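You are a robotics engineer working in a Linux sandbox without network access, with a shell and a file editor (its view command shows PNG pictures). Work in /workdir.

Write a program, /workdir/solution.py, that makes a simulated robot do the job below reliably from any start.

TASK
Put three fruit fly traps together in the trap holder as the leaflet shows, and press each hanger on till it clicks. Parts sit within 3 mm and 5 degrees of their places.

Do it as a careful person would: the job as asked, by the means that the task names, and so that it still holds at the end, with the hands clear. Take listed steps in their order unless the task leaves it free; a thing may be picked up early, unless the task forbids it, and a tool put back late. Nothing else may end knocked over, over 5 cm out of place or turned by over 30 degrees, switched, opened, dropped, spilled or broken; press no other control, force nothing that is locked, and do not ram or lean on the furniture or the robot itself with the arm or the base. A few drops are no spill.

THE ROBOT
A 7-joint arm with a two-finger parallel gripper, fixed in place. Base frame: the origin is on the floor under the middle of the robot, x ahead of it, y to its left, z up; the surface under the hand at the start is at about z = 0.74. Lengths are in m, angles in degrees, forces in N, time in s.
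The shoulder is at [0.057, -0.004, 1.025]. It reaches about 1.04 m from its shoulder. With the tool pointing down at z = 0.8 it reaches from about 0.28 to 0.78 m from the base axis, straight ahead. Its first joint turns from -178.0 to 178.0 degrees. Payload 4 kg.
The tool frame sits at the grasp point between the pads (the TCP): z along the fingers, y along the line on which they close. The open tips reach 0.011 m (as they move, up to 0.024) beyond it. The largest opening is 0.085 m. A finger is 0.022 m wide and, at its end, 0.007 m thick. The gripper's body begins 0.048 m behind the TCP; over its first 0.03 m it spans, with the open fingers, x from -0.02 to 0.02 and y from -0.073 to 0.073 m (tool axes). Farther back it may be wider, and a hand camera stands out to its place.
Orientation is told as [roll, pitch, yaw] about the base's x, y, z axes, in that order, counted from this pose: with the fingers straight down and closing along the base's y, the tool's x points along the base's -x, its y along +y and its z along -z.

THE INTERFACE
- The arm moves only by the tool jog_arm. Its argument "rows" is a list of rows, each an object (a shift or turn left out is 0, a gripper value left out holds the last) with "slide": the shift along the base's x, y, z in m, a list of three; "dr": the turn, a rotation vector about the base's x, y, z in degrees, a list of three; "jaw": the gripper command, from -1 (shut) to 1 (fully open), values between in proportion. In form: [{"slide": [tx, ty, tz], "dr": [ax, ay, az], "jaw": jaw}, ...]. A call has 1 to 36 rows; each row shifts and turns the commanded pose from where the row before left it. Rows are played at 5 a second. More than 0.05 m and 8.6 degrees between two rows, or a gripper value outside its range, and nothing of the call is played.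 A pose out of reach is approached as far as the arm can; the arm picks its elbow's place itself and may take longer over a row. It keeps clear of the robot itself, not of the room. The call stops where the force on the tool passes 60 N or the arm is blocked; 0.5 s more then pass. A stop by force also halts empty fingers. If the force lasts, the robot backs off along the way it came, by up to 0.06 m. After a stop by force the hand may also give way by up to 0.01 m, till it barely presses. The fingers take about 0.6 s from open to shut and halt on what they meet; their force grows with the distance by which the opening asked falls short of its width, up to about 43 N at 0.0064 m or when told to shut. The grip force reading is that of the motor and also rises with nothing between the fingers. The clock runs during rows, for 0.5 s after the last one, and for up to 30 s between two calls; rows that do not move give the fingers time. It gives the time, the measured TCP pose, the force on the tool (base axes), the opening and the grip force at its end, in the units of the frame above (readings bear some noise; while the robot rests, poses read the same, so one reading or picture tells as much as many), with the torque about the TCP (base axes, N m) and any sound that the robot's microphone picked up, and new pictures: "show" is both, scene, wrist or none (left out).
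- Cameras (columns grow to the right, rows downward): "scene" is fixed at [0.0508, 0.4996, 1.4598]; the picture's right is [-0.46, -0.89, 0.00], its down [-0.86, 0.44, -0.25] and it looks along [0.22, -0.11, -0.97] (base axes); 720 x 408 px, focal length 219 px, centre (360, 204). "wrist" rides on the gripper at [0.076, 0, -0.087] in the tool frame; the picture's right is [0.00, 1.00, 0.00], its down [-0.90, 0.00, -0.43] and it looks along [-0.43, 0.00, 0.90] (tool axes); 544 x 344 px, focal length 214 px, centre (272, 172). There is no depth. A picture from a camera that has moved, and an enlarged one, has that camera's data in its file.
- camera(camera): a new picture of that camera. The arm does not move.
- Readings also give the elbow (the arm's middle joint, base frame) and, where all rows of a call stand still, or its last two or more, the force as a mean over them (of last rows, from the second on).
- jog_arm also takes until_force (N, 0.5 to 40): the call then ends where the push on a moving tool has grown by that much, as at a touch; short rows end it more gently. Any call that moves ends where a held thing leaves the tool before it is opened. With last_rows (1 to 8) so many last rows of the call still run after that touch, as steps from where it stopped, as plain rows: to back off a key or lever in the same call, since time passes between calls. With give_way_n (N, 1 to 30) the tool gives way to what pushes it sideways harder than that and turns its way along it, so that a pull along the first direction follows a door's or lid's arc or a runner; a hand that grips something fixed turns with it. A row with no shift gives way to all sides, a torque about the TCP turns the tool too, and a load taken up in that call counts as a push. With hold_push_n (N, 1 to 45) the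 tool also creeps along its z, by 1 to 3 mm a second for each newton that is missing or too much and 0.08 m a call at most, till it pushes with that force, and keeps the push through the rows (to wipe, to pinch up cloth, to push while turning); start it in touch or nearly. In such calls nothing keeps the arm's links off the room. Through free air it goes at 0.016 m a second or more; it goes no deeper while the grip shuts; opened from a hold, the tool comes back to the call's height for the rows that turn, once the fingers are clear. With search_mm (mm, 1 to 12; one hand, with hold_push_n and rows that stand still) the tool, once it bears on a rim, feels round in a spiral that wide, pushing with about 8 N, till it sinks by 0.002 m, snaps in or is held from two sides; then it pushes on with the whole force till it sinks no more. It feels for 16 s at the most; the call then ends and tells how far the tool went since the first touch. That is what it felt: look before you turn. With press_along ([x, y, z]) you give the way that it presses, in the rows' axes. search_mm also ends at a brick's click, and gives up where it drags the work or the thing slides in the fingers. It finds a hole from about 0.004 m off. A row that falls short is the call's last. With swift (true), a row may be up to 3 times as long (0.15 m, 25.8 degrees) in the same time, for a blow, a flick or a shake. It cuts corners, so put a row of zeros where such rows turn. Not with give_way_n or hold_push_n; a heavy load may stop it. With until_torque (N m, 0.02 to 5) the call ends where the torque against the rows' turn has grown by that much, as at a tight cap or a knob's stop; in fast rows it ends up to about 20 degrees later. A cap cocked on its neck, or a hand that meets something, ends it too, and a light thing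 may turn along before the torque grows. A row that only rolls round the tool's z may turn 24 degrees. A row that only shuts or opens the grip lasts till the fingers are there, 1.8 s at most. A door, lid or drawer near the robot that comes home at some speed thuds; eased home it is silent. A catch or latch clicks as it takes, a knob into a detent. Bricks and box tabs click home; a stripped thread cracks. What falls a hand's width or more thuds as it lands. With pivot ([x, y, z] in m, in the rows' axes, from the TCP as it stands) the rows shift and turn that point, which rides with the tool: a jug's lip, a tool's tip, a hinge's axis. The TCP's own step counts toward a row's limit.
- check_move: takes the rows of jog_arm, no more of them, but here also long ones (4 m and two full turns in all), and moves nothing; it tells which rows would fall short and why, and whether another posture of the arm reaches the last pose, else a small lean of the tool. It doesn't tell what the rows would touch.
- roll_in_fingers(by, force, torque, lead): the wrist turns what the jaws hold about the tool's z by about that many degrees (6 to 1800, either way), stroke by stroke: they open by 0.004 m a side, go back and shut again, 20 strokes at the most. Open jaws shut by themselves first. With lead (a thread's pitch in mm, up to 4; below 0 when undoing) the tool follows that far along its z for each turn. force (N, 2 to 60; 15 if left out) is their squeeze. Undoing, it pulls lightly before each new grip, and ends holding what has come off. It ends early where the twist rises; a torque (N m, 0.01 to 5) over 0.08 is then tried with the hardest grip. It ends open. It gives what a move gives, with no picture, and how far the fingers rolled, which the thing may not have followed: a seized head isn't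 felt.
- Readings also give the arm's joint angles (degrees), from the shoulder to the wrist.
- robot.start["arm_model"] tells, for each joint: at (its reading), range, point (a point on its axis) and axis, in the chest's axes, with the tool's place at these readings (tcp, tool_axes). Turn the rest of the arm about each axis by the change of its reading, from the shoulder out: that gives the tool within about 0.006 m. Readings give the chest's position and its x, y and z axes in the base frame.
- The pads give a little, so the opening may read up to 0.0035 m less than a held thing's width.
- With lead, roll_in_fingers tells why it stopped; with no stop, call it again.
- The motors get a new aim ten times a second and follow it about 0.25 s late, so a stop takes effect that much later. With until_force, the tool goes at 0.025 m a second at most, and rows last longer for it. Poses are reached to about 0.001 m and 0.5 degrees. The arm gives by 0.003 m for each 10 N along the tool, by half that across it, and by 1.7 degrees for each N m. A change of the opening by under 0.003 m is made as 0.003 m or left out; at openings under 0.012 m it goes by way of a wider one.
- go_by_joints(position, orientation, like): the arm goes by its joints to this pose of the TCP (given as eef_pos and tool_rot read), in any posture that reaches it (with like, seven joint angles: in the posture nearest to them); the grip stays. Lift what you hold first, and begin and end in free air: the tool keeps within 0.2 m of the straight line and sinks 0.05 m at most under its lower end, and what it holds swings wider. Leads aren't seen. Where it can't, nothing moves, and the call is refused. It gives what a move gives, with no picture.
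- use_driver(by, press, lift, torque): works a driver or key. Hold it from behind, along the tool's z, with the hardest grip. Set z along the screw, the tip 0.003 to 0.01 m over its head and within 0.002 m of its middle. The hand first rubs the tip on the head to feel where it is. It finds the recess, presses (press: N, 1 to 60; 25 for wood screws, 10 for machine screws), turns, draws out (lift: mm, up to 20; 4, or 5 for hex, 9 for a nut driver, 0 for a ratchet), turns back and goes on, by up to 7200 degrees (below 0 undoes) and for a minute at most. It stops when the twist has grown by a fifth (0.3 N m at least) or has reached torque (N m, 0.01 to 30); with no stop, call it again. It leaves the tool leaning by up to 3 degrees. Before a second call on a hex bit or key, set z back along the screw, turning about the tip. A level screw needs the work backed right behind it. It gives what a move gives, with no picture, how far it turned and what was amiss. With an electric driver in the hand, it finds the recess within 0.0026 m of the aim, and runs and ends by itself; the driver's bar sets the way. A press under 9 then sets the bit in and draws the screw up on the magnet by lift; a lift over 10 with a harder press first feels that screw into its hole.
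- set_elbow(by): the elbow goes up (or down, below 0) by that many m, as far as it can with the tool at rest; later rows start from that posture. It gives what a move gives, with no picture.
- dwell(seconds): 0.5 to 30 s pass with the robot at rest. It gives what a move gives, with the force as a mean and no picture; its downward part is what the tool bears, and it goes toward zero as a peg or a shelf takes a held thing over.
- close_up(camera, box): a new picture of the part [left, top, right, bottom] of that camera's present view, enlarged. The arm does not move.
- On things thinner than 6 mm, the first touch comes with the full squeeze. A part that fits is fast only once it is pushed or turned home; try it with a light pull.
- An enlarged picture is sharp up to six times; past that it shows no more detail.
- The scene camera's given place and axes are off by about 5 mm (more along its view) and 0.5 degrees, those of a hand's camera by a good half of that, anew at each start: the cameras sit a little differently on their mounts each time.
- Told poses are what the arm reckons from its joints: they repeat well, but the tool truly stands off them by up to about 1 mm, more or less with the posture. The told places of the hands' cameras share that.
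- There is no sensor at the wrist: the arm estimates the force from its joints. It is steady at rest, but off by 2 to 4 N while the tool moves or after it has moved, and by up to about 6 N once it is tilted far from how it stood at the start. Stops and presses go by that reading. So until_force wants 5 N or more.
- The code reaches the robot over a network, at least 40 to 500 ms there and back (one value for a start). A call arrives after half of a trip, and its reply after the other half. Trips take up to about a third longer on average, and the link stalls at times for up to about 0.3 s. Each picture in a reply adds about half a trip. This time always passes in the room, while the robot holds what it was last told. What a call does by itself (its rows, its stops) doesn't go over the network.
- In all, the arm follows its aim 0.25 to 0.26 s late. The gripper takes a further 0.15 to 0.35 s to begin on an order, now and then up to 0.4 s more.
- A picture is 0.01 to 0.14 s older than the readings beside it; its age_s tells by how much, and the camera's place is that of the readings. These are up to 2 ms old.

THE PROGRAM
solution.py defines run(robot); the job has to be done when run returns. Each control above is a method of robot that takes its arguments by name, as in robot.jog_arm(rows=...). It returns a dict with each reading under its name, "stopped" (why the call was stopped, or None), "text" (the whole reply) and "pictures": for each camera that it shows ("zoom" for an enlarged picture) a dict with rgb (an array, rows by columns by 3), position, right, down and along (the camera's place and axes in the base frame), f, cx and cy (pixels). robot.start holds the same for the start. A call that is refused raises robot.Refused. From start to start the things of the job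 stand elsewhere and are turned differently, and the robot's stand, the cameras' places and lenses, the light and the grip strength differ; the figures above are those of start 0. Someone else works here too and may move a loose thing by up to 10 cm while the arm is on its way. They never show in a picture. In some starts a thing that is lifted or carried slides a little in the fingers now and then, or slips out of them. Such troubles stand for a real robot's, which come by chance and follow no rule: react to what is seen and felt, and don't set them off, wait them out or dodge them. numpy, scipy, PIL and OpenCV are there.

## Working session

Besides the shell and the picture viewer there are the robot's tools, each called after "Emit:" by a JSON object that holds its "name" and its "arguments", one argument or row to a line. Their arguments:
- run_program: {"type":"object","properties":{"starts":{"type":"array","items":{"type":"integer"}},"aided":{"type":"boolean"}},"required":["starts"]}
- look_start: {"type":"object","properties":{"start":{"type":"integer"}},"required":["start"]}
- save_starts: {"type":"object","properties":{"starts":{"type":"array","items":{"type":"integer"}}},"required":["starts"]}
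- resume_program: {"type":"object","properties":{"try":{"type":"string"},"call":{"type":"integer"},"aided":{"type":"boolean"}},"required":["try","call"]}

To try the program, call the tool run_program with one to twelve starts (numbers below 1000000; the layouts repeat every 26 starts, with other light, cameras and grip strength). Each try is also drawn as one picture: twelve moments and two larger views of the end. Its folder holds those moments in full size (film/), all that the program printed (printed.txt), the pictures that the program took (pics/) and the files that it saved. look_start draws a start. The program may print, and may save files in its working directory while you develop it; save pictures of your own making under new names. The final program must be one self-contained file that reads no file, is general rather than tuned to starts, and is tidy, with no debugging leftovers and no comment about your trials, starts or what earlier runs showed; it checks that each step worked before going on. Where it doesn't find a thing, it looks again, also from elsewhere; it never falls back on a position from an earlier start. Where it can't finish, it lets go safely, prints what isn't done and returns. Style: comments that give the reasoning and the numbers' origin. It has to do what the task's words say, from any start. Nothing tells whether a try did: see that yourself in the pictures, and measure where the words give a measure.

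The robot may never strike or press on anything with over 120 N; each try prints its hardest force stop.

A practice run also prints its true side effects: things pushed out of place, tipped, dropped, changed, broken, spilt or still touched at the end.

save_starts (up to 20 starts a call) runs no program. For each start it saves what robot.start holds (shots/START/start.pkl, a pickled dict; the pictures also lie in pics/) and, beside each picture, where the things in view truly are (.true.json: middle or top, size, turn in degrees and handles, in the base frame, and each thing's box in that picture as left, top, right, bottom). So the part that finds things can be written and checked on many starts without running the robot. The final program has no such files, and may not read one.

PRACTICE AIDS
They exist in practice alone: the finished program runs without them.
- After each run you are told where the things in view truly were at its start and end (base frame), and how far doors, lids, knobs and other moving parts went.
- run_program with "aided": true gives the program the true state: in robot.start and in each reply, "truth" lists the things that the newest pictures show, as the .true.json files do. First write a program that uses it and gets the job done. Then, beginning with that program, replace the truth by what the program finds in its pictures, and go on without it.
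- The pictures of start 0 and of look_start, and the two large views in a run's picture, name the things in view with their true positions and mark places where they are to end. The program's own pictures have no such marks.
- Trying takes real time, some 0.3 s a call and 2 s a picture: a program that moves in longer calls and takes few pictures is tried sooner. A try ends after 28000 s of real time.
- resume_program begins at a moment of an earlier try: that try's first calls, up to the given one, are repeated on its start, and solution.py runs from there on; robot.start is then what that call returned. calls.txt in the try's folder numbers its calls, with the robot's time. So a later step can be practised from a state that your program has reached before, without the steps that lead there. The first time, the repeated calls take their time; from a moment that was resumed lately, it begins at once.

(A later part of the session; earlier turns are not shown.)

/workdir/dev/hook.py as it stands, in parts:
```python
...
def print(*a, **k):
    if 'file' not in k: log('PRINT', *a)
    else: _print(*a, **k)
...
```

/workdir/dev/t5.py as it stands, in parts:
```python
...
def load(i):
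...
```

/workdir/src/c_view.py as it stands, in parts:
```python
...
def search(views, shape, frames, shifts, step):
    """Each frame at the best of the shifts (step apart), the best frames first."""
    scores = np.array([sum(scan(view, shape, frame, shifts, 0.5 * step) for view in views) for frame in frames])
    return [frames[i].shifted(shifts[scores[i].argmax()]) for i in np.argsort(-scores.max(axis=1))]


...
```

Emit:
{"name": "run_program", "arguments": {
  "starts": [3,0,1,5,6,7,9,10,29,34,37,38],
  "aided": true
}}

```text
start 3: the program ran to its end; ended at 2390 s after 719 calls; force stops 0; side effects: trap dome on the floor; picture: runs/025_start3/film.png
truly, at the start (base frame, m): trap bowl middle [0.063, 0.651, 0.804], turned -174.0 degrees; lure cage middle [0.382, 0.451, 0.751], turned 144.0 degrees; lure plug middle [0.269, 0.544, 0.756], turned 58.0 degrees; trap dome middle [0.495, 0.317, 0.779], turned -32.0 degrees; trap bowl middle [0.219, 0.838, 0.804], turned -140.0 degrees; lure cage middle [0.361, 0.282, 0.751], turned 79.0 degrees; lure plug middle [0.227, 0.482, 0.756], turned -108.0 degrees; trap dome middle [0.699, 0.314, 0.779], turned 89.0 degrees; trap bowl middle [0.312, 0.736, 0.804], turned -40.0 degrees; lure cage middle [0.249, 0.395, 0.751], turned 148.0 degrees; lure plug middle [0.107, 0.534, 0.756], turned 162.0 degrees; trap dome middle [0.58, 0.147, 0.779], turned -135.0 degrees; trap hanger middle [0.535, 0.536, 0.751], turned 174.0 degrees; trap hanger middle [0.439, 0.407, 0.751], turned -30.0 degrees; trap hanger middle [0.611, 0.404, 0.751], turned 167.0 degrees
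truly, at the end (base frame, m): trap bowl middle [0.365, 0.613, 0.816], turned 171.0 degrees; lure cage middle [0.542, 0.435, 0.809], turned 145.0 degrees; lure plug middle [0.541, 0.434, 0.818], turned 43.0 degrees; trap dome middle [0.364, 0.614, 0.83], turned -17.0 degrees; trap bowl middle [0.542, 0.434, 0.816], turned -170.0 degrees; lure cage middle [0.364, 0.613, 0.809], turned 108.0 degrees; lure plug middle [0.365, 0.614, 0.818], turned -107.0 degrees; trap bowl middle [0.453, 0.524, 0.816], turned -55.0 degrees; lure cage middle [0.453, 0.523, 0.809], turned 147.0 degrees; lure plug middle [0.454, 0.523, 0.818], turned 131.0 degrees; trap dome middle [0.454, 0.523, 0.83], turned -105.0 degrees; trap hanger middle [0.365, 0.613, 0.887], turned -46.0 degrees; trap hanger middle [0.439, 0.407, 0.751], turned -30.0 degrees; trap hanger middle [0.453, 0.524, 0.887], turned -46.0 degrees

start 0: the program ran to its end; ended at 2239 s after 711 calls; force stops 0; side effects: none; picture: runs/025_start0/film.png
truly, at the start (base frame, m): trap bowl middle [0.271, 0.705, 0.804], turned 143.0 degrees; lure cage middle [0.509, 0.57, 0.751], turned 173.0 degrees; lure plug middle [0.156, 0.415, 0.756], turned -20.0 degrees; trap dome middle [0.581, 0.483, 0.779], turned 172.0 degrees; trap bowl middle [-0.035, 0.727, 0.804], turned 52.0 degrees; lure cage middle [0.294, 0.352, 0.751], turned 175.0 degrees; lure plug middle [0.399, 0.692, 0.756], turned -20.0 degrees; trap dome middle [0.657, 0.021, 0.779], turned 99.0 degrees; trap bowl middle [0.073, 0.618, 0.804], turned -150.0 degrees; lure cage middle [0.159, 0.539, 0.751], turned 103.0 degrees; lure plug middle [0.411, 0.343, 0.756], turned -92.0 degrees; trap dome middle [0.646, 0.272, 0.779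], turned -178.0 degrees; trap hanger middle [0.55, 0.134, 0.751], turned -97.0 degrees; trap hanger middle [0.223, 0.395, 0.751], turned 77.0 degrees; trap hanger middle [0.69, 0.181, 0.751], turned -16.0 degrees
truly, at the end (base frame, m): trap bowl middle [0.417, 0.49, 0.816], turned 125.0 degrees; lure cage middle [0.2, 0.571, 0.789], turned -169.0 degrees; lure plug middle [0.33, 0.578, 0.818], turned -23.0 degrees; trap dome middle [0.33, 0.578, 0.83], turned -172.0 degrees; trap bowl middle [0.194, 0.572, 0.792], turned 84.0 degrees; lure cage middle [0.33, 0.578, 0.809], turned -176.0 degrees; lure plug middle [0.51, 0.405, 0.768], turned -67.0 degrees; trap dome middle [0.657, 0.021, 0.779], turned 99.0 degrees; trap bowl middle [0.329, 0.578, 0.816], turned -172.0 degrees; lure cage middle [0.417, 0.489, 0.809], turned 69.0 degrees; lure plug middle [0.416, 0.49, 0.818], turned -81.0 degrees; trap dome middle [0.418, 0.49, 0.83], turned -148.0 degrees; trap hanger middle [0.329, 0.578, 0.887], turned 135.0 degrees; trap hanger middle [0.362, 0.433, 0.757], turned 135.0 degrees; trap hanger middle [0.69, 0.181, 0.751], turned -16.0 degrees

start 1: the program ran to its end; ended at 6629 s after 2075 calls; force stops 0; side effects: trap bowl on the floor; picture: runs/025_start1/film.png
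truly, at the start (base frame, m): trap bowl middle [0.301, 0.789, 0.804], turned 61.0 degrees; lure cage middle [0.378, 0.202, 0.751], turned 149.0 degrees; lure plug middle [0.291, 0.424, 0.756], turned -44.0 degrees; trap dome middle [0.699, 0.285, 0.779], turned -76.0 degrees; trap bowl middle [0.313, 0.573, 0.804], turned 175.0 degrees; lure cage middle [0.32, 0.245, 0.751], turned -135.0 degrees; lure plug middle [0.304, 0.356, 0.756], turned 15.0 degrees; trap dome middle [0.752, 0.024, 0.779], turned -14.0 degrees; trap bowl middle [0.127, 0.497, 0.804], turned -111.0 degrees; lure cage middle [0.604, 0.456, 0.751], turned -93.0 degrees; lure plug middle [0.489, 0.131, 0.756], turned -127.0 degrees; trap dome middle [0.603, 0.065, 0.779], turned 52.0 degrees; trap hanger middle [0.494, 0.277, 0.751], turned -28.0 degrees; trap hanger middle [0.544, 0.204, 0.751], turned -153.0 degrees; trap hanger middle [0.37, 0.305, 0.751], turned -153.0 degrees
truly, at the end (base frame, m): trap bowl middle [0.577, 0.329, 0.816], turned 17.0 degrees; lure cage middle [0.333, 0.333, 0.761], turned -92.0 degrees; lure plug middle [0.487, 0.416, 0.818], turned -58.0 degrees; trap dome middle [0.487, 0.415, 0.83], turned -75.0 degrees; lure cage middle [0.487, 0.416, 0.809], turned -134.0 degrees; lure plug middle [0.577, 0.33, 0.818], turned 0.0 degrees; trap dome middle [0.227, 0.431, 0.774], turned -109.0 degrees; trap bowl middle [0.488, 0.416, 0.816], turned -139.0 degrees; lure cage middle [0.577, 0.329, 0.809], turned -168.0 degrees; lure plug middle [0.383, 0.432, 0.756], turned -135.0 degrees; trap dome middle [0.408, 0.297, 0.774], turned -158.0 degrees; trap hanger middle [0.494, 0.277, 0.751], turned -28.0 degrees; trap hanger middle [0.501, 0.136, 0.757], turned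 -57.0 degrees; trap hanger middle [0.412, 0.213, 0.752], turned -63.0 degrees

start 5: the program ran to its end; ended at 1498 s after 525 calls; force stops 1, the hardest at 77 N; side effects: none; picture: runs/025_start5/film.png
truly, at the start (base frame, m): trap bowl middle [0.185, 0.713, 0.804], turned 159.0 degrees; lure cage middle [0.225, 0.575, 0.751], turned 172.0 degrees; lure plug middle [0.104, 0.643, 0.756], turned 57.0 degrees; trap dome middle [0.651, 0.232, 0.779], turned 91.0 degrees; trap bowl middle [0.124, 0.428, 0.804], turned 16.0 degrees; lure cage middle [0.359, 0.159, 0.751], turned -16.0 degrees; lure plug middle [0.244, 0.347, 0.756], turned 75.0 degrees; trap dome middle [0.764, 0.119, 0.779], turned -172.0 degrees; trap bowl middle [0.409, 0.552, 0.804], turned -155.0 degrees; lure cage middle [0.6, 0.378, 0.751], turned -103.0 degrees; lure plug middle [0.375, 0.322, 0.756], turned -30.0 degrees; trap dome middle [0.509, 0.158, 0.779], turned 29.0 degrees; trap hanger middle [0.293, 0.408, 0.751], turned -146.0 degrees; trap hanger middle [0.44, 0.272, 0.751], turned -16.0 degrees; trap hanger middle [0.435, 0.062, 0.751], turned 88.0 degrees
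truly, at the end (base frame, m): trap bowl middle [0.507, 0.33, 0.816], turned 97.0 degrees; lure cage middle [0.329, 0.507, 0.809], turned 157.0 degrees; lure plug middle [0.507, 0.329, 0.818], turned 1.0 degrees; trap dome middle [0.329, 0.507, 0.83], turned 136.0 degrees; trap bowl middle [0.329, 0.507, 0.816], turned -6.0 degrees; lure cage middle [0.417, 0.418, 0.809], turned -12.0 degrees; lure plug middle [0.329, 0.507, 0.818], turned 75.0 degrees; trap dome middle [0.507, 0.329, 0.83], turned -156.0 degrees; trap bowl middle [0.417, 0.418, 0.816], turned -173.0 degrees; lure cage middle [0.507, 0.33, 0.809], turned 165.0 degrees; lure plug middle [0.417, 0.417, 0.818], turned -28.0 degrees; trap dome middle [0.417, 0.418, 0.83], turned 47.0 degrees; trap hanger middle [0.417, 0.418, 0.887], turned 137.0 degrees; trap hanger middle [0.507, 0.33, 0.887], turned 135.0 degrees; trap hanger middle [0.329, 0.507, 0.887], turned -44.0 degrees

start 6: the program ran to its end; ended at 3260 s after 1086 calls; force stops 0; side effects: none; picture: runs/025_start6/film.png
truly, at the start (base frame, m): trap bowl middle [0.51, 0.328, 0.804], turned -124.0 degrees; lure cage middle [0.309, 0.126, 0.751], turned -131.0 degrees; lure plug middle [0.425, 0.142, 0.756], turned 161.0 degrees; trap dome middle [0.551, -0.215, 0.779], turned 173.0 degrees; trap bowl middle [0.514, 0.547, 0.804], turned -31.0 degrees; lure cage middle [0.458, 0.442, 0.751], turned 164.0 degrees; lure plug middle [0.465, 0.016, 0.756], turned -4.0 degrees; trap dome middle [0.475, -0.335, 0.779], turned 152.0 degrees; trap bowl middle [0.64, 0.105, 0.804], turned 55.0 degrees; lure cage middle [0.32, 0.004, 0.751], turned -10.0 degrees; lure plug middle [0.388, -0.074, 0.756], turned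 178.0 degrees; trap dome middle [0.431, -0.219, 0.779], turned -87.0 degrees; trap hanger middle [0.644, -0.081, 0.751], turned -145.0 degrees; trap hanger middle [0.301, -0.234, 0.751], turned -146.0 degrees; trap hanger middle [0.392, -0.133, 0.751], turned -172.0 degrees
truly, at the end (base frame, m): trap bowl middle [0.541, 0.173, 0.816], turned -138.0 degrees; lure cage middle [0.541, 0.049, 0.809], turned -147.0 degrees; lure plug middle [0.542, 0.172, 0.818], turned 164.0 degrees; trap dome middle [0.541, 0.049, 0.83], turned -157.0 degrees; trap bowl middle [0.542, -0.076, 0.816], turned -90.0 degrees; lure cage middle [0.541, 0.173, 0.809], turned 134.0 degrees; lure plug middle [0.542, 0.049, 0.818], turned -4.0 degrees; trap dome middle [0.541, 0.172, 0.83], turned -147.0 degrees; trap bowl middle [0.541, 0.049, 0.816], turned 55.0 degrees; lure cage middle [0.542, -0.076, 0.809], turned -23.0 degrees; lure plug middle [0.542, -0.075, 0.818], turned -173.0 degrees; trap dome middle [0.542, -0.076, 0.83], turned -57.0 degrees; trap hanger middle [0.542, -0.076, 0.887], turned 88.0 degrees; trap hanger middle [0.541, 0.173, 0.889], turned -89.0 degrees; trap hanger middle [0.392, -0.133, 0.751], turned -172.0 degrees; leaflet middle [0.821, -0.008, 0.873], turned -88.0 degrees

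start 7: the program ran to its end; ended at 2939 s after 833 calls; force stops 0; side effects: trap dome on the floor; picture: runs/025_start7/film.png
truly, at the start (base frame, m): trap bowl middle [0.284, 0.673, 0.804], turned -66.0 degrees; lure cage middle [0.405, 0.527, 0.751], turned 130.0 degrees; lure plug middle [0.423, 0.103, 0.756], turned 149.0 degrees; trap dome middle [0.62, 0.276, 0.779], turned 67.0 degrees; trap bowl middle [0.062, 0.714, 0.804], turned -91.0 degrees; lure cage middle [0.223, 0.358, 0.751], turned 62.0 degrees; lure plug middle [0.427, 0.23, 0.756], turned -119.0 degrees; trap dome middle [0.578, 0.123, 0.779], turned 53.0 degrees; trap bowl middle [0.175, 0.533, 0.804], turned -158.0 degrees; lure cage middle [0.36, 0.591, 0.751], turned 87.0 degrees; lure plug middle [0.123, 0.433, 0.756], turned -80.0 degrees; trap dome middle [0.692, -0.011, 0.779], turned -25.0 degrees; trap hanger middle [0.478, 0.486, 0.751], turned 169.0 degrees; trap hanger middle [0.33, 0.175, 0.751], turned -48.0 degrees; trap hanger middle [0.271, 0.221, 0.751], turned -40.0 degrees; leaflet middle [0.662, 0.531, 0.873], turned -51.0 degrees
truly, at the end (base frame, m): trap bowl middle [0.418, 0.418, 0.816], turned -72.0 degrees; lure cage middle [0.506, 0.329, 0.809], turned -62.0 degrees; lure plug middle [0.418, 0.418, 0.818], turned -166.0 degrees; trap dome middle [0.327, 0.508, 0.83], turned 97.0 degrees; trap bowl middle [0.506, 0.33, 0.816], turned -151.0 degrees; lure cage middle [0.327, 0.507, 0.809], turned 63.0 degrees; lure plug middle [0.507, 0.329, 0.818], turned -79.0 degrees; trap dome middle [0.418, 0.417, 0.83], turned 83.0 degrees; trap bowl middle [0.328, 0.507, 0.816], turned -175.0 degrees; lure cage middle [0.418, 0.417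, 0.809], turned 161.0 degrees; lure plug middle [0.328, 0.508, 0.818], turned -93.0 degrees; trap hanger middle [0.328, 0.507, 0.887], turned -44.0 degrees; trap hanger middle [0.33, 0.175, 0.751], turned -48.0 degrees; trap hanger middle [0.418, 0.418, 0.887], turned 135.0 degrees; leaflet middle [0.662, 0.531, 0.873], turned -51.0 degrees

start 9: the program ran to its end; ended at 991 s after 417 calls; force stops 0; side effects: none; picture: runs/025_start9/film.png
truly, at the start (base frame, m): trap bowl middle [0.267, 0.7, 0.804], turned -103.0 degrees; lure cage middle [0.372, 0.271, 0.751], turned -80.0 degrees; lure plug middle [0.246, 0.366, 0.756], turned -25.0 degrees; trap dome middle [0.667, 0.294, 0.779], turned -140.0 degrees; trap bowl middle [0.031, 0.729, 0.804], turned -136.0 degrees; lure cage middle [0.206, 0.526, 0.751], turned 35.0 degrees; lure plug middle [0.48, 0.566, 0.756], turned -121.0 degrees; trap dome middle [0.767, 0.126, 0.779], turned 150.0 degrees; trap bowl middle [0.059, 0.563, 0.804], turned -100.0 degrees; lure cage middle [0.394, 0.623, 0.751], turned 131.0 degrees; lure plug middle [0.619, 0.203, 0.756], turned 13.0 degrees; trap dome middle [0.459, 0.201, 0.779], turned -29.0 degrees; trap hanger middle [0.576, 0.486, 0.751], turned 17.0 degrees; trap hanger middle [0.319, 0.453, 0.751], turned 100.0 degrees; trap hanger middle [0.261, 0.5, 0.751], turned -140.0 degrees
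truly, at the end (base frame, m): trap bowl middle [0.453, 0.452, 0.816], turned -118.0 degrees; lure cage middle [0.364, 0.542, 0.809], turned -51.0 degrees; lure plug middle [0.364, 0.542, 0.818], turned -27.0 degrees; trap dome middle [0.453, 0.451, 0.83], turned -110.0 degrees; trap bowl middle [0.54, 0.363, 0.816], turned 162.0 degrees; lure cage middle [0.453, 0.453, 0.809], turned 27.0 degrees; lure plug middle [0.541, 0.363, 0.818], turned 134.0 degrees; trap dome middle [0.541, 0.362, 0.83], turned 166.0 degrees; trap bowl middle [0.364, 0.541, 0.816], turned -129.0 degrees; lure cage middle [0.541, 0.362, 0.809], turned 10.0 degrees; lure plug middle [0.453, 0.453, 0.818], turned 42.0 degrees; trap dome middle [0.364, 0.542, 0.83], turned 16.0 degrees; trap hanger middle [0.453, 0.452, 0.887], turned 135.0 degrees; trap hanger middle [0.54, 0.363, 0.887], turned -45.0 degrees; trap hanger middle [0.364, 0.541, 0.887], turned 136.0 degrees

start 10: the program ran to its end; ended at 944 s after 406 calls; force stops 0; side effects: none; picture: runs/025_start10/film.png
truly, at the start (base frame, m): trap bowl middle [0.697, 0.254, 0.804], turned -154.0 degrees; lure cage middle [0.43, -0.103, 0.751], turned 31.0 degrees; lure plug middle [0.669, 0.139, 0.756], turned -60.0 degrees; trap dome middle [0.541, -0.337, 0.779], turned 26.0 degrees; trap bowl middle [0.548, 0.411, 0.804], turned 17.0 degrees; lure cage middle [0.664, -0.026, 0.751], turned 71.0 degrees; lure plug middle [0.362, -0.047, 0.756], turned 7.0 degrees; trap dome middle [0.438, -0.454, 0.779], turned -173.0 degrees; trap bowl middle [0.369, 0.156, 0.804], turned 95.0 degrees; lure cage middle [0.639, 0.066, 0.751], turned 97.0 degrees; lure plug middle [0.437, 0.03, 0.756], turned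 -22.0 degrees; trap dome middle [0.401, -0.251, 0.779], turned 42.0 degrees; trap hanger middle [0.603, -0.077, 0.752], turned 64.0 degrees; trap hanger middle [0.365, -0.109, 0.751], turned -34.0 degrees; trap hanger middle [0.658, -0.418, 0.751], turned 115.0 degrees
truly, at the end (base frame, m): trap bowl middle [0.541, -0.176, 0.816], turned 161.0 degrees; lure cage middle [0.542, 0.074, 0.809], turned 60.0 degrees; lure plug middle [0.541, -0.176, 0.818], turned -105.0 degrees; trap dome middle [0.541, -0.051, 0.83], turned 56.0 degrees; trap bowl middle [0.541, -0.05, 0.816], turned -29.0 degrees; lure cage middle [0.541, -0.176, 0.809], turned 25.0 degrees; lure plug middle [0.542, 0.074, 0.818], turned 38.0 degrees; trap dome middle [0.542, -0.176, 0.83], turned -143.0 degrees; trap bowl middle [0.541, 0.074, 0.816], turned 80.0 degrees; lure cage middle [0.541, -0.051, 0.809], turned -12.0 degrees; lure plug middle [0.542, -0.051, 0.818], turned -38.0 degrees; trap dome middle [0.542, 0.074, 0.83], turned 87.0 degrees; trap hanger middle [0.541, 0.074, 0.887], turned -90.0 degrees; trap hanger middle [0.541, -0.176, 0.887], turned 90.0 degrees; trap hanger middle [0.541, -0.05, 0.887], turned -90.0 degrees; leaflet middle [0.821, -0.104, 0.873], turned -93.0 degrees

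start 29: the program ran to its end; ended at 1355 s after 523 calls; force stops 0; side effects: none; picture: runs/025_start29/film.png
truly, at the start (base frame, m): trap bowl middle [0.063, 0.651, 0.804], turned -174.0 degrees; lure cage middle [0.382, 0.451, 0.751], turned 144.0 degrees; lure plug middle [0.269, 0.544, 0.756], turned 58.0 degrees; trap dome middle [0.495, 0.317, 0.779], turned -32.0 degrees; trap bowl middle [0.219, 0.838, 0.804], turned -140.0 degrees; lure cage middle [0.361, 0.282, 0.751], turned 79.0 degrees; lure plug middle [0.227, 0.482, 0.756], turned -108.0 degrees; trap dome middle [0.699, 0.314, 0.779], turned 89.0 degrees; trap bowl middle [0.312, 0.736, 0.804], turned -40.0 degrees; lure cage middle [0.249, 0.395, 0.751], turned 148.0 degrees; lure plug middle [0.107, 0.534, 0.756], turned 162.0 degrees; trap dome middle [0.58, 0.147, 0.779], turned -135.0 degrees; trap hanger middle [0.535, 0.536, 0.751], turned 174.0 degrees; trap hanger middle [0.439, 0.407, 0.751], turned -30.0 degrees; trap hanger middle [0.611, 0.404, 0.751], turned 167.0 degrees
truly, at the end (base frame, m): trap bowl middle [0.364, 0.613, 0.816], turned 172.0 degrees; lure cage middle [0.541, 0.435, 0.809], turned 144.0 degrees; lure plug middle [0.541, 0.436, 0.818], turned 27.0 degrees; trap dome middle [0.453, 0.526, 0.83], turned -17.0 degrees; trap bowl middle [0.542, 0.436, 0.816], turned -169.0 degrees; lure cage middle [0.364, 0.613, 0.809], turned 93.0 degrees; lure plug middle [0.364, 0.612, 0.818], turned -108.0 degrees; trap dome middle [0.364, 0.613, 0.83], turned 138.0 degrees; trap bowl middle [0.453, 0.525, 0.816], turned -54.0 degrees; lure cage middle [0.453, 0.525, 0.809], turned 132.0 degrees; lure plug middle [0.454, 0.525, 0.818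], turned 131.0 degrees; trap dome middle [0.542, 0.435, 0.83], turned -104.0 degrees; trap hanger middle [0.364, 0.613, 0.887], turned -46.0 degrees; trap hanger middle [0.453, 0.525, 0.887], turned 135.0 degrees; trap hanger middle [0.538, 0.179, 0.757], turned 178.0 degrees

start 34: the program ran to its end; ended at 1559 s after 559 calls; force stops 0; side effects: none; picture: runs/025_start34/film.png
truly, at the start (base frame, m): trap bowl middle [0.277, 0.777, 0.804], turned -156.0 degrees; lure cage middle [0.147, 0.402, 0.751], turned 140.0 degrees; lure plug middle [0.214, 0.38, 0.756], turned 132.0 degrees; trap dome middle [0.591, 0.345, 0.779], turned -41.0 degrees; trap bowl middle [-0.056, 0.713, 0.804], turned -26.0 degrees; lure cage middle [0.345, 0.281, 0.751], turned 139.0 degrees; lure plug middle [0.205, 0.662, 0.756], turned 107.0 degrees; trap dome middle [0.573, 0.046, 0.779], turned 99.0 degrees; trap bowl middle [0.032, 0.591, 0.804], turned 52.0 degrees; lure cage middle [0.374, 0.172, 0.751], turned 125.0 degrees; lure plug middle [0.158, 0.569, 0.756], turned -81.0 degrees; trap dome middle [0.519, 0.191, 0.779], turned 163.0 degrees; trap hanger middle [0.474, 0.454, 0.751], turned -153.0 degrees; trap hanger middle [0.488, 0.486, 0.751], turned -82.0 degrees; trap hanger middle [0.194, 0.458, 0.751], turned 10.0 degrees
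truly, at the end (base frame, m): trap bowl middle [0.381, 0.453, 0.816], turned -167.0 degrees; lure cage middle [0.471, 0.367, 0.809], turned 110.0 degrees; lure plug middle [0.292, 0.543, 0.818], turned 130.0 degrees; trap dome middle [0.47, 0.366, 0.83], turned -86.0 degrees; trap bowl middle [0.293, 0.542, 0.816], turned -124.0 degrees; lure cage middle [0.292, 0.543, 0.809], turned 170.0 degrees; lure plug middle [0.471, 0.366, 0.818], turned 91.0 degrees; trap dome middle [0.293, 0.543, 0.83], turned 161.0 degrees; trap bowl middle [0.471, 0.366, 0.816], turned -5.0 degrees; lure cage middle [0.381, 0.453, 0.809], turned 158.0 degrees; lure plug middle [0.381, 0.453, 0.818], turned -100.0 degrees; trap dome middle [0.381, 0.454, 0.83], turned -165.0 degrees; trap hanger middle [0.293, 0.542, 0.887], turned -45.0 degrees; trap hanger middle [0.471, 0.366, 0.887], turned 135.0 degrees; trap hanger middle [0.381, 0.453, 0.887], turned 135.0 degrees; leaflet middle [0.62, 0.604, 0.873], turned -56.0 degrees

start 37: the program ran to its end; ended at 1862 s after 729 calls; force stops 0; side effects: none; picture: runs/025_start37/film.png
truly, at the start (base frame, m): trap bowl middle [0.318, 0.706, 0.804], turned 140.0 degrees; lure cage middle [0.49, 0.239, 0.751], turned 71.0 degrees; lure plug middle [0.206, 0.529, 0.756], turned 71.0 degrees; trap dome middle [0.652, 0.264, 0.779], turned -146.0 degrees; trap bowl middle [0.002, 0.715, 0.804], turned -6.0 degrees; lure cage middle [0.496, 0.589, 0.751], turned 24.0 degrees; lure plug middle [0.59, 0.455, 0.756], turned -115.0 degrees; trap dome middle [0.757, 0.066, 0.779], turned -79.0 degrees; trap bowl middle [0.296, 0.318, 0.804], turned 162.0 degrees; lure cage middle [0.423, 0.194, 0.751], turned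 -143.0 degrees; lure plug middle [0.22, 0.401, 0.756], turned -152.0 degrees; trap dome middle [0.558, 0.059, 0.779], turned 158.0 degrees; trap hanger middle [0.303, 0.45, 0.751], turned 155.0 degrees; trap hanger middle [0.542, 0.176, 0.751], turned -99.0 degrees; trap hanger middle [0.544, 0.523, 0.751], turned -88.0 degrees
truly, at the end (base frame, m): trap bowl middle [0.54, 0.365, 0.816], turned 116.0 degrees; lure cage middle [0.366, 0.54, 0.809], turned 89.0 degrees; lure plug middle [0.452, 0.454, 0.818], turned 64.0 degrees; trap dome middle [0.539, 0.366, 0.83], turned 168.0 degrees; trap bowl middle [0.452, 0.454, 0.816], turned -32.0 degrees; lure cage middle [0.54, 0.365, 0.809], turned 85.0 degrees; lure plug middle [0.539, 0.366, 0.818], turned -59.0 degrees; trap dome middle [0.452, 0.455, 0.83], turned -15.0 degrees; trap bowl middle [0.366, 0.54, 0.816], turned -179.0 degrees; lure cage middle [0.452, 0.454, 0.809], turned -95.0 degrees; lure plug middle [0.366, 0.54, 0.818], turned -169.0 degrees; trap dome middle [0.366, 0.54, 0.83], turned -157.0 degrees; trap hanger middle [0.54, 0.365, 0.887], turned 136.0 degrees; trap hanger middle [0.366, 0.54, 0.889], turned 134.0 degrees; trap hanger middle [0.452, 0.454, 0.887], turned 134.0 degrees

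start 38: the program ran to its end; ended at 2339 s after 750 calls; force stops 0; side effects: none; picture: runs/025_start38/film.png
truly, at the start (base frame, m): trap bowl middle [0.521, 0.162, 0.804], turned -166.0 degrees; lure cage middle [0.646, 0.235, 0.751], turned -99.0 degrees; lure plug middle [0.432, -0.199, 0.756], turned -174.0 degrees; trap dome middle [0.675, -0.347, 0.779], turned 55.0 degrees; trap bowl middle [0.341, 0.31, 0.804], turned 94.0 degrees; lure cage middle [0.275, -0.037, 0.751], turned 110.0 degrees; lure plug middle [0.668, 0.039, 0.756], turned -99.0 degrees; trap dome middle [0.425, -0.481, 0.779], turned 39.0 degrees; trap bowl middle [0.347, 0.161, 0.804], turned 8.0 degrees; lure cage middle [0.317, 0.066, 0.751], turned 67.0 degrees; lure plug middle [0.357, -0.346, 0.756], turned -62.0 degrees; trap dome middle [0.371, -0.092, 0.779], turned -100.0 degrees; trap hanger middle [0.442, -0.269, 0.751], turned -94.0 degrees; trap hanger middle [0.406, 0.018, 0.751], turned -83.0 degrees; trap hanger middle [0.69, -0.065, 0.751], turned -94.0 degrees
truly, at the end (base frame, m): trap bowl middle [0.539, 0.025, 0.816], turned 152.0 degrees; lure cage middle [0.539, 0.025, 0.809], turned -126.0 degrees; lure plug middle [0.539, -0.101, 0.818], turned -177.0 degrees; trap dome middle [0.539, -0.1, 0.83], turned 115.0 degrees; trap bowl middle [0.539, -0.1, 0.816], turned 19.0 degrees; lure cage middle [0.54, -0.225, 0.809], turned 94.0 degrees; lure plug middle [0.539, -0.225, 0.818], turned -143.0 degrees; trap dome middle [0.539, 0.024, 0.83], turned 86.0 degrees; trap bowl middle [0.54, -0.225, 0.816], turned -52.0 degrees; lure cage middle [0.539, -0.1, 0.809], turned 19.0 degrees; lure plug middle [0.539, 0.025, 0.818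], turned -28.0 degrees; trap dome middle [0.351, -0.098, 0.779], turned -98.0 degrees; trap hanger middle [0.539, 0.025, 0.887], turned 90.0 degrees; trap hanger middle [0.539, -0.1, 0.887], turned 90.0 degrees; trap hanger middle [0.69, -0.065, 0.751], turned -94.0 degrees; leaflet middle [0.822, -0.036, 0.873], turned -88.0 degrees
```

```bash
cd /workdir; cat /tmp/kin/a.txt | cut -c1-250 | grep -v ' OK .*mishaps 0'; wc -l /tmp/kin/a.txt; for s in 3 0 5 6 7 9 10 29 34 37 38; do echo "== $s"; grep -E 'PRINT|INJECT|^\[[0-9]+\] end|Trace' runs/025_start$s/log.txt | cut -c1-130 | sed 's/PRINT Looking again, since//' | head -24; done
```

```text
30 /tmp/kin/a.txt
== 3
[482]   #184 INJECTED DROP at[ 12.4 -11.2  16.1]
[491]  a free move ended early: the held thing left the tool (injected).
[599]   #228 INJECTED DROP at[-12.4   0.3  24.7]
[604]  a free move ended early: the held thing left the tool (injected).
[1456]  no further dome was found.
[2174] PRINT Leaving a step undone, since no further dome was found.
[2390] PRINT Trap 3 is not done: it lacks its dome, hanger.
[2390] end real 9419 cpu 2151
== 0
[370]  the plug does not sit as it should.
[493]  a free move ended early: out of reach.
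[657]  the plug does not sit as it should.
[886] PRINT Leaving a step undone, since the hand cannot get at a plug.
[1104]  the hanger is no longer where it was.
[1275]   #455 INJECTED DROP at[-0.  -7.6 18.4]
[1281]  a free move ended early: the held thing left the tool (injected).
[1420]  the hand met something on its way to the hanger.
[1550]  the hand met something on its way to the hanger.
[1696]  the hand met something on its way to the hanger.
[1843]  the hand met something on its way to the hanger.
[1980]  the hand met something on its way to the hanger.
[2124]  the hand met something on its way to the hanger.
[2239] PRINT Trap 2 is not done: it lacks its hanger.
[2239] end real 7421 cpu 1279
== 5
[392]  the plug is no longer where it was.
[697]   #254 INJECTED DROP at[-12.6   0.   18.6]
[705]  a free move ended early: the held thing left the tool (injected).
[894]  the hanger did not get down to the table.
[1056]   #369 INJECTED DROP at[-0.   0.1 17.2]
[1065]  a free move ended early: the held thing left the tool (injected).
[1321]   #463 INJECTED DROP at[12.4  0.  17.4]
[1329]  a free move ended early: the held thing left the tool (injected).
[1498] PRINT All three traps are together, and each hanger has clicked.
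[1498] end real 4242 cpu 381
== 6
[510]  the hanger is no longer where it was.
[668]  a free move ended early: out of reach.
[1463]  a free move ended early: out of reach.
[2241]  a free move ended early: out of reach.
[2276]  a free move ended early: out of reach.
[2297]  a free move ended early: out of reach.
[2321]  a free move ended early: out of reach.
[2342]  a free move ended early: out of reach.
[2374]  a free move ended early: out of reach.
[2474]  a free move ended early: out of reach.
[2589]  a free move ended early: out of reach.
[2694]  a free move ended early: out of reach.
[2784]  a free move ended early: out of reach.
[2871]  a free move ended early: out of reach.
[2964]  a free move ended early: out of reach.
[3050]   #1003 INJECTED DROP at[ 4.5 -8.  13.2]
[3059]  a free move ended early: the held thing left the tool (injected).
[3260] PRINT Trap 1 is not done: its hanger has not clicked.
[3260] end real 11076 cpu 2382
== 7
[157]   #59 INJECTED DROP at[-18.5  -9.   20.4]
[162]  a free move ended early: the held thing left the tool (injected).
[426]   #148 INJECTED DROP at[12.3  0.  19.4]
[431]  a free move ended early: the held thing left the tool (injected).
[615]  the plug is no longer where it was.
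[719]   #256 INJECTED DROP at[ 37.6 -21.1  19.2]
[725]  a free move ended early: the held thing left the tool (injected).
[1263]  the dome is no longer where it was.
[1999]  no further dome was found.
[2769] PRINT Leaving a step undone, since no further dome was found.
[2938] PRINT Trap 3 is not done: it lacks its dome, hanger.
[2938] end real 10382 cpu 2836
== 9
[197]  the cage is no longer where it was.
[261]   #107 INJECTED DROP at[-16.3 -17.4   9.9]
[265]  a free move ended early: the held thing left the tool (injected).
[991] PRINT All three traps are together, and each hanger has clicked.
[991] end real 2861 cpu 262
== 10
[208]   #87 INJECTED DROP at[  5.3 -11.    5.8]
[213]  a free move ended early: the held thing left the tool (injected).
[446]   #190 INJECTED DROP at[-13.3  13.3  12.4]
[450]  a free move ended early: the held thing left the tool (injected).
[944] PRINT All three traps are together, and each hanger has clicked.
[944] end real 2541 cpu 231
== 29
[574]   #229 INJECTED DROP at[ 46.5 -15.7   6.6]
[579]  a free move ended early: the held thing left the tool (injected).
[866]  a free move ended early: out of reach.
[951]  a free move ended early: out of reach.
[1041]   #394 INJECTED DROP at[26.5 -1.1  9.8]
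[1051]  a free move ended early: the held thing left the tool (injected).
[1052]  a free move ended early: out of reach.
[1096]  a free move ended early: out of reach.
[1222]  a free move ended early: out of reach.
[1278]  a free move ended early: out of reach.
[1334]  a free move ended early: out of reach.
[1354] PRINT Trap 3 is not done: it lacks its hanger.
[1354] end real 4020 cpu 401
== 34
[162]   #55 INJECTED DROP at[-12.5   0.   16.9]
[170]  a free move ended early: the held thing left the tool (injected).
[438]   #117 INJECTED DROP at[-12.4  -0.1  15.5]
[442]  a free move ended early: the held thing left the tool (injected).
[810]  a free move ended early: stopped in row 6: the held thing left the tool; the commanded pose is no
[966]   #330 INJECTED DROP at[ 18.  -16.3  11.2]
[971]  a free move ended early: the held thing left the tool (injected).
[1558] PRINT All three traps are together, and each hanger has clicked.
[1558] end real 4495 cpu 557
== 37
[144]   #60 INJECTED DROP at[12.5 -0.3 16.2]
[148]  a free move ended early: the held thing left the tool (injected).
[216]  a free move ended early: stopped in row 11: the held thing left the tool; the commanded pose is n
[430]  the jaws did not close on the plug as they should.
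[563]   #237 INJECTED DROP at[-12.3  -0.2  24.4]
[567]  a free move ended early: the held thing left the tool (injected).
[677]  a free move ended early: stopped in row 6: the held thing left the tool; the commanded pose is no
[805]  the jaws did not close on the dome as they should.
[1063]  a free move ended early: out of reach.
[1117]   #427 INJECTED DROP at[ -6.1 -18.7   5.1]
[1122]  a free move ended early: the held thing left the tool (injected).
[1260]  a free move ended early: out of reach.
[1365]  a free move ended early: out of reach.
[1388]  a free move ended early: out of reach.
[1410]  a free move ended early: out of reach.
[1434]  a free move ended early: out of reach.
[1456]  a free move ended early: out of reach.
[1496]  a free move ended early: out of reach.
[1862] PRINT Trap 1 is not done: its hanger has not clicked.
[1862] end real 5969 cpu 771
== 38
[213]  the cage is no longer where it was.
[527]   #207 INJECTED DROP at[-0.1 -0.7 24.5]
[532]  a free move ended early: the held thing left the tool (injected).
[797]  the jaws did not close on the dome as they should.
[947]  the jaws did not close on the dome as they should.
[1115]  the jaws did not close on the dome as they should.
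[1266]  the jaws did not close on the dome as they should.
[1425]  the jaws did not close on the dome as they should.
[1591]  the jaws did not close on the dome as they should.
[1761]  the jaws did not close on the dome as they should.
[1910]  the jaws did not close on the dome as they should.
[2338] PRINT Trap 3 is not done: it lacks its dome, hanger.
[2338] end real 9258 cpu 2220
```

```bash
cd /workdir && grep -B2 -A3 -E 'out of reach' runs/025_start6/log.txt | cut -c1-170 | head -40; head -c 1500 runs/025_start6/texts.txt | tail -c 1500; echo; echo ======; grep -vE 'identify|route' runs/025_start29/log.txt | sed -n '/\[8[0-9][0-9]\]/,$p' | cut -c1-190 | head -50
```

```text
[659] #262 press_from_above 0
[662]   #264 n28 stop=None at[-12.4  -0.   21.6] F[ 0.3 -0.6  0.2] o0.0 
[668] PRINT Looking again, since a free move ended early: out of reach.
[668] #264 free_hand holding False o0.0
[668] #264 survey
[668]   #265 n20 stop=None at[-12.4  -0.2  22.9] F[ 0.6 -0.8  0. ] o0.0 
--
[1431] #474 press_from_above 0
[1431]   #475 n9 stop=None at[-13.5   1.7  23.9] F[-0.1 -0.9  1.2] o0.0 
[1463] PRINT Looking again, since a free move ended early: out of reach.
[1463] #475 free_hand holding False o0.0
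[1463] #475 survey
[1463]   #476 n19 stop=None at[-13.5   1.4  25.5] F[-0.6 -0.7 -0.8] o0.0 
--
[2217] #683 press_from_above 0
[2217]   #684 n18 stop=None at[34.5  0.4 24. ] F[-1.7 -1.1  1.2] o0.0 
[2241] PRINT Looking again, since a free move ended early: out of reach.
[2241] #684 free_hand holding False o0.0
[2241] #684 survey
[2241]   #685 n13 stop=None at[34.3  0.3 25.5] F[ 0.1 -1.5 -0.2] o0.0 
--
[2273] #698 press_from_above 0
[2273]   #699 n20 stop=None at[31.  -0.3 30.6] F[ 0.  -0.6  1.6] o0.0 
[2276] PRINT Looking again, since a free move ended early: out of reach.
[2276] #699 free_hand holding False o0.0
[2276] #699 survey
[2276]   #700 n10 stop=None at[30.9 -0.4 31.4] F[-1.2 -0.6  1.1] o0.0 
--
[2283] #711 press_from_above 0
[2283]   #712 n19 stop=None at[25.5  1.2 31.8] F[-0.5 -0.3  0.3] o0.0 
[2297] PRINT Looking again, since a free move ended early: out of reach.
[2297] #712 free_hand holding False o0.0
[2297] #712 survey
[2297]   #713 n11 stop=None at[25.6  1.  31.9] F[ 0.  -0.9  0.2] o0.0 
--
[2304] #724 press_from_above 0
[2304]   #725 n19 stop=None at[21.4  1.7 31.8] F[-1.8 -2.7  0. ] o0.0 
[2321] PRINT Looking again, since a free move ended early: out of reach.
[2321] #725 free_hand holding False o0.0
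[2321] #725 survey
264 time_s: 667.5
eef_pos: [0.5396, 0.1731, 0.9556]
tool_rot: [0.2, 0.1, -111.3]
force: [0.3, -0.6, 0.2]
moment: [0.13, -0.05, -0.03]
opening: 0.0
grip_force: 19.8
joint angles: [-10.9, 78.5, -116.2, 79.9, -97.5, -117.4, 175.2]
elbow: [0.4609, -0.0921, 1.114]
out of reach, approached as far as the arm can: row 23 (row 23: joint 6, 7 at its end (1 is at the shoulder); short by 0.001 m and 8.0 degrees)
joints allow a turn about the tool's z of: [360.0, 0.0]
chest position: [0.0, 0.0, 1.0247]
chest axes: [[1.0, 0.0, 0.0], [0.0, 1.0, 0.0], [0.0, 0.0, 1.0]]
265 time_s: 668.5
eef_pos: [0.5379, 0.1739, 0.9693]
tool_rot: [0.3, 0.1, -111.3]
force: [0.6, -0.8, 0.0]
moment: [0.21, 0.12, -0.1]
opening: 0.0
grip_force: 19.4
joint angles: [-10.6, 76.9, -116.5, 78.7, -98.6, -118.0, 175.4]
elbow: [0.4591, -0.089, 1.1251]
out of reach, approached as far as the arm can: row 2 (row 2: joint 6, 7 at its end (1 is at the shoulder); short by 0.035 m and 0.0 degrees)
joints allow a turn about the tool's z of: [360.0, 0.0]
chest position: [0.0, 0.0, 1.0247]
chest axes: [[1.0, 0.0, 0.0], [0.0, 1.0, 0.0], [0.0, 0.0, 1.0]]
267 time_s: 669.6
eef_pos: [0.5368, 0.1743, 0.9814]
tool_rot: [0.5, 0.4, -111.8]
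force: [-0.3, -0.8, -1.8]
moment: [0.27, -0.1, -0.11]
opening: 0.0
grip_force: 19.3
joint angles: [-10.9, 75.1, -115.9, 78.1, -100.1, -117.4, 175.1]
elbow: [0.455, -0.0911, 1.1391]
out of reach, approached as far as the arm can: row 2 (row 2: joint 6, 7 at its end (1 is at the shoulder); short by 0.031 m
======
[804]   confirm hanger True moved[ 0.1  0.5 -0.2] err[ 1.  -0.4  0.3] tilt 0.0/0 yaw 61.7/62.0
[813]   confirm hanger True moved[-1.  -0.3 -0.1] err[ 0.  -0.7  0.2] tilt 0.0/0 yaw 63.3/62.0
[813] #315 grip hanger at[ -6.1 -22.    1. ] tilt0 c0.54 b0 p0 tw0 pl14 h2.5 i0 take(sw-2 l0 r0) leave(sw82 l0) to[ 0.  0. 13.] tilt0
[832]   v83 gauge hanger found [0.93, 0.93] moved[-0.2 -0.1 -1.5] 0.3deg o22.7 g40.9 err[ 1.9 -2.  -1.5] tilt 0.5/1 yaw 133.3/133.0
[832]   v84 fit stem found 0.97 moved[1.1 0.  0. ] err[ 1.2 -0.5  0.5] tilt 0.0/0
[832]   v85 EYE before 133.3 err[ 0.9 -1.   1.1] tilt 0.4/1 yaw 132.8/133.0
[846]   #334 n2 stop=None at[ 0.1  0.1 15.6] F[-1.5 -3.1 14.7] o22.7 snap
[848]   pressed: clicked True sank 1.9 F-0.3
[852]   v86 admit hanger found 0.97 moved[ 0.6 -0.3 -0.7] err[ 0.7 -0.8 -0.2] tilt 0.0/0 yaw -46.4/135.0
[852]   v87 EYE before -46.4 err[ 0.7 -0.8 -0.2] tilt 0.0/0 yaw -45.7/135.0
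[852]   #340 n29 stop=None at[13.9  2.9 20.8] F[-1.  -1.1 -1. ] o36.7 
[866] PRINT Looking again, since a free move ended early: out of reach.
[866] #340 free_hand holding False o36.7
[866] #340 survey
[866]   #341 n25 stop=None at[18.6 -4.3 32. ] F[ 0.9 -0.3 -0.1] o36.7 
[868]   #343 n16 stop=None at[19.2 -4.9 31.9] F[1.7 0.  1.1] o36.7 
[870]   #345 n13 stop=None at[19.1 -5.1 32. ] F[ 1.5 -1.   0.3] o36.7 
[871]   #347 n12 stop=None at[18.3 -5.4 31.9] F[ 1.6 -0.5 -0.9] o36.7 
[873]   #349 n17 stop=None at[17.4 -5.6 31.9] F[ 0.3 -0.2 -1. ] o36.7 
[874]   #351 n19 stop=None at[15.7 -5.7 31.9] F[ 0.8  0.  -2. ] o36.7 
[876]   #353 n16 stop=None at[15.7 -5.8 31.8] F[ 0.3  0.1 -1.2] o36.7 
[902] #354 surveyed; missing []
[926]   confirm hanger True moved[ 0.2  0.1 -0.1] err[ 0.1 -0.4  0.3] tilt 90.1/90 yaw 75.9/167.0
[926] #357 grip hanger at[20.3  3.1  1.1] tilt90 c2.09 b0 p90 tw0 pl14 h6.5 i2 take(sw132 l-0 r-15) leave(sw-117 l0) to[29.3 -3.3  1.1] tilt90
[944]   #362 n36 stop=None at[26.4 -1.   9.7] F[-0.3  0.1 -0.7] o22.4 
[951] PRINT Looking again, since a free move ended early: out of reach.
[951] #362 free_hand holding True o22.4
[962]   v96 gauge hanger found [0.9, 0.9] moved[-0.2 -0.  -0.9] 0.4deg o22.4 g40.6 err[ 2.2 -0.6 -1.8] tilt 90.3/90 yaw 71.1/-127.0
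[972] #369 survey
[996]   #384 n8 stop=None at[-29.2 -29.7  32. ] F[ 0.9 -0.4 -1.5] o36.4 
[997] #385 surveyed; missing []
[1024]   confirm hanger True moved[16.5 -5.6 -0.1] err[ 0.4 -0.6 -0.7] tilt 90.1/90 yaw 76.3/-103.0
[1024] #388 grip hanger at[20.4  2.9  1.1] tilt90 c2.03 b0 p90 tw0 pl14 h6.5 i2 take(sw131 l-0 r-15) leave(sw-117 l0) to[29.3 -3.3  1.1] tilt90
[1041]   #394 INJECTED DROP at[26.5 -1.1  9.8]
[1051] PRINT Looking again, since a free move ended early: the held thing left the tool (injected).
[1051] #394 free_hand holding False o0.0
[1051]   #395 n5 stop=None at[26.3 -1.2 11.4] F[0.8 0.1 0.6] o0.0 
[1052] PRINT Looking again, since a free move ended early: out of reach.
[1052] #395 free_hand holding False o0.0
[1052] #395 survey
[1052]   #396 n26 stop=None at[25.8 -2.6 20.2] F[ 0.9 -1.   0.1] o0.0 
[1053]   #398 n21 stop=None at[25.6 -3.4 23.7] F[-1.1 -0.1  0.1] o0.0 
[1055]   #400 n17 stop=None at[25.6 -3.6 25.2] F[ 1.2  1.2 -0.8] o0.0 
[1056]   #402 n17 stop=None at[25.7 -3.9 26.5] F[ 1.   0.3 -1.4] o0.0 
[1058]   #404 n22 stop=None at[25.6 -4.  27.6] F[ 0.4 -0.2 -2.8] o0.0 
[1059]   #406 n22 stop=None at[25.7 -4.2 28.6] F[ 0.1  0.7 -0.7] o0.0 
[1060]   #408 n18 stop=None at[25.6 -4.4 28.5] F[-0.2  1.5 -1. ] o0.0 
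[1083] #409 surveyed; missing []
[1095]   #411 n13 stop=None at[25.7 -4.3 28.5] F[-0.1  1.3 -0.7] o36.7 
[1096] PRINT Looking again, since a free move ended early: out of reach.
```

```bash
cd /workdir && for r in 025_start29 025_start37 025_start0 025_start1 025_start38 025_start7 024_start3 024_start36 024_start52 024_start60; do echo == $r; [ -f runs/$r/texts.txt ] && python3 - $r <<'E'
import re,sys
t=open(f'runs/{sys.argv[1]}/texts.txt').read(); last=-99; n=0
for b in re.split(r'\n(?=\d+ time_s)', t):
    if 'out of reach' not in b: continue
    k=int(b.split()[0]); n+=1
    if k-last>14: print(k, re.search(r'eef_pos: (.*)',b)[1], re.search(r'tool_rot: (.*)',b)[1], re.search(r'joint angles: (.*)',b)[1], re.search(r'elbow: (.*)',b)[1], re.search(r'\((row .*)\)',b)[1][:70])
    last=k
print('total',n)
E
done; sed -n 325,342p runs/025_start29/calls.txt | cut -c1-150; python3 -c "
import pickle; S=pickle.load(open('shots/0/start.pkl','rb')); m=S['arm_model']; 
for k,v in m.items(): print(k,v)"
```

```text
== 025_start29
340 [0.5718, 0.4464, 0.9477] [-0.1, 0.2, -148.7] [53.7, 66.5, 74.7, 27.5, 114.2, -103.8, -175.1] [0.298, 0.3071, 1.187] row 16: joint 7 at its end (1 is at the shoulder); short by 0.007 m an
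384 [0.0358, 0.5192, 1.0602] [-0.3, 0.0, 3.3] [97.7, 29.5, 9.4, 64.5, 175.4, -86.6, -85.9] [0.0369, 0.207, 1.3901] row 4: the arm would meet the robot's body; short by 0.016 m and 2.0 d
460 [0.4645, 0.2473, 0.7915] [-0.2, -0.1, 154.8] [72.4, 89.3, 105.8, 101.5, 93.8, -105.4, -175.5] [0.2001, 0.3971, 1.024] row 8: joint 7 at its end (1 is at the shoulder); short by 0.009 m and
total 40
== 025_start37
406 [0.5427, 0.1599, 0.9483] [-0.2, 41.9, -115.0] [-42.4, 88.3, -116.8, 109.6, -98.1, -72.7, 175.3] [0.36, -0.295, 1.0429] row 14: joint 7 at its end (1 is at the shoulder); short by 0.012 m an
471 [0.3006, 0.3989, 0.7912] [0.3, -0.1, -63.5] [20.9, 90.9, -102.9, 100.5, -91.2, -103.0, 175.1] [0.4579, 0.1381, 1.0249] row 19: joint 7 at its end (1 is at the shoulder); short by 0.01 m and
517 [0.3658, 0.539, 0.9561] [-0.2, 0.2, -92.2] [40.1, 75.1, -107.2, 49.8, -91.0, -112.4, 175.4] [0.3789, 0.251, 1.1388] row 19: joint 7 at its end (1 is at the shoulder); short by 0.001 m an
total 50
== 025_start0
206 [0.5026, 0.4071, 0.9427] [0.1, -27.2, -89.7] [53.4, 68.7, 21.3, 14.0, 0.3, 117.5, 48.3] [0.2989, 0.312, 1.175] row 5: joint 6 at its end (1 is at the shoulder); short by 0.004 m and
total 1
== 025_start1
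1004 [0.2579, 0.4433, 0.9797] [8.5, 24.5, -55.0] [28.0, 92.3, -141.7, 104.3, -88.8, -117.3, 175.1] [0.4391, 0.1831, 1.0122] row 21: joint 6, 7 at its end (1 is at the shoulder); short by 0.004 m
1098 [0.4642, 0.2966, 0.8715] [0.0, -0.3, 135.3] [175.5, -67.4, 92.7, 91.8, -112.7, -86.6, 49.2] [0.4461, -0.0179, 1.1921] row 14: joint 1 at its end (1 is at the shoulder); short by 0.029 m an
total 381
== 025_start38
== 025_start7
== 024_start3
== 024_start36
total 0
== 024_start52
total 0
== 024_start60
total 0
325 836.4 s jog_arm
326 838.3 s jog_arm
327 839.2 s jog_arm
328 840.2 s jog_arm
329 841.2 s jog_arm
330 842.3 s jog_arm
331 843.4 s jog_arm
332 844.4 s jog_arm
333 845.5 s jog_arm
334 846.5 s jog_arm
335 848.2 s jog_arm
336 850.3 s jog_arm
337 852.1 s jog_arm
338 852.3 s close_up
339 852.7 s close_up
340 865.9 s jog_arm
341 868.5 s jog_arm
342 868.7 s camera
at [-34.91, 22.58, -63.04, 85.19, 20.08, 84.37, 151.76]
range [[-175.0, 175.0], [-126.0, 126.0], [-175.0, 175.0], [2.0, 145.0], [-175.0, 175.0], [-117.0, 117.0], [-175.0, 175.0]]
point [[0.06, 0.0, -0.1284], [0.0569, -0.0044, 0.0], [0.1195, -0.0559, 0.1943], [0.1831, -0.0967, 0.3907], [0.3632, 0.0069, 0.3728], [0.456, 0.057, 0.3627], [0.4562, 0.0574, 0.1952]]
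axis [[0.0, 0.0, 1.0], [0.5722, 0.8201, 0.0], [-0.3149, 0.2197, -0.9233], [-0.4155, 0.8427, 0.3423], [-0.8767, -0.4713, 0.0961], [-0.4735, 0.8808, 0.0006], [-0.0015, -0.0014, 1.0]]
slides [False, False, False, False, False, False, False]
tcp [0.4564, 0.0576, 0.0532]
tool_axes [[-1.0, -0.0004, -0.0015], [-0.0004, 1.0, 0.0014], [0.0015, 0.0014, -1.0]]
```

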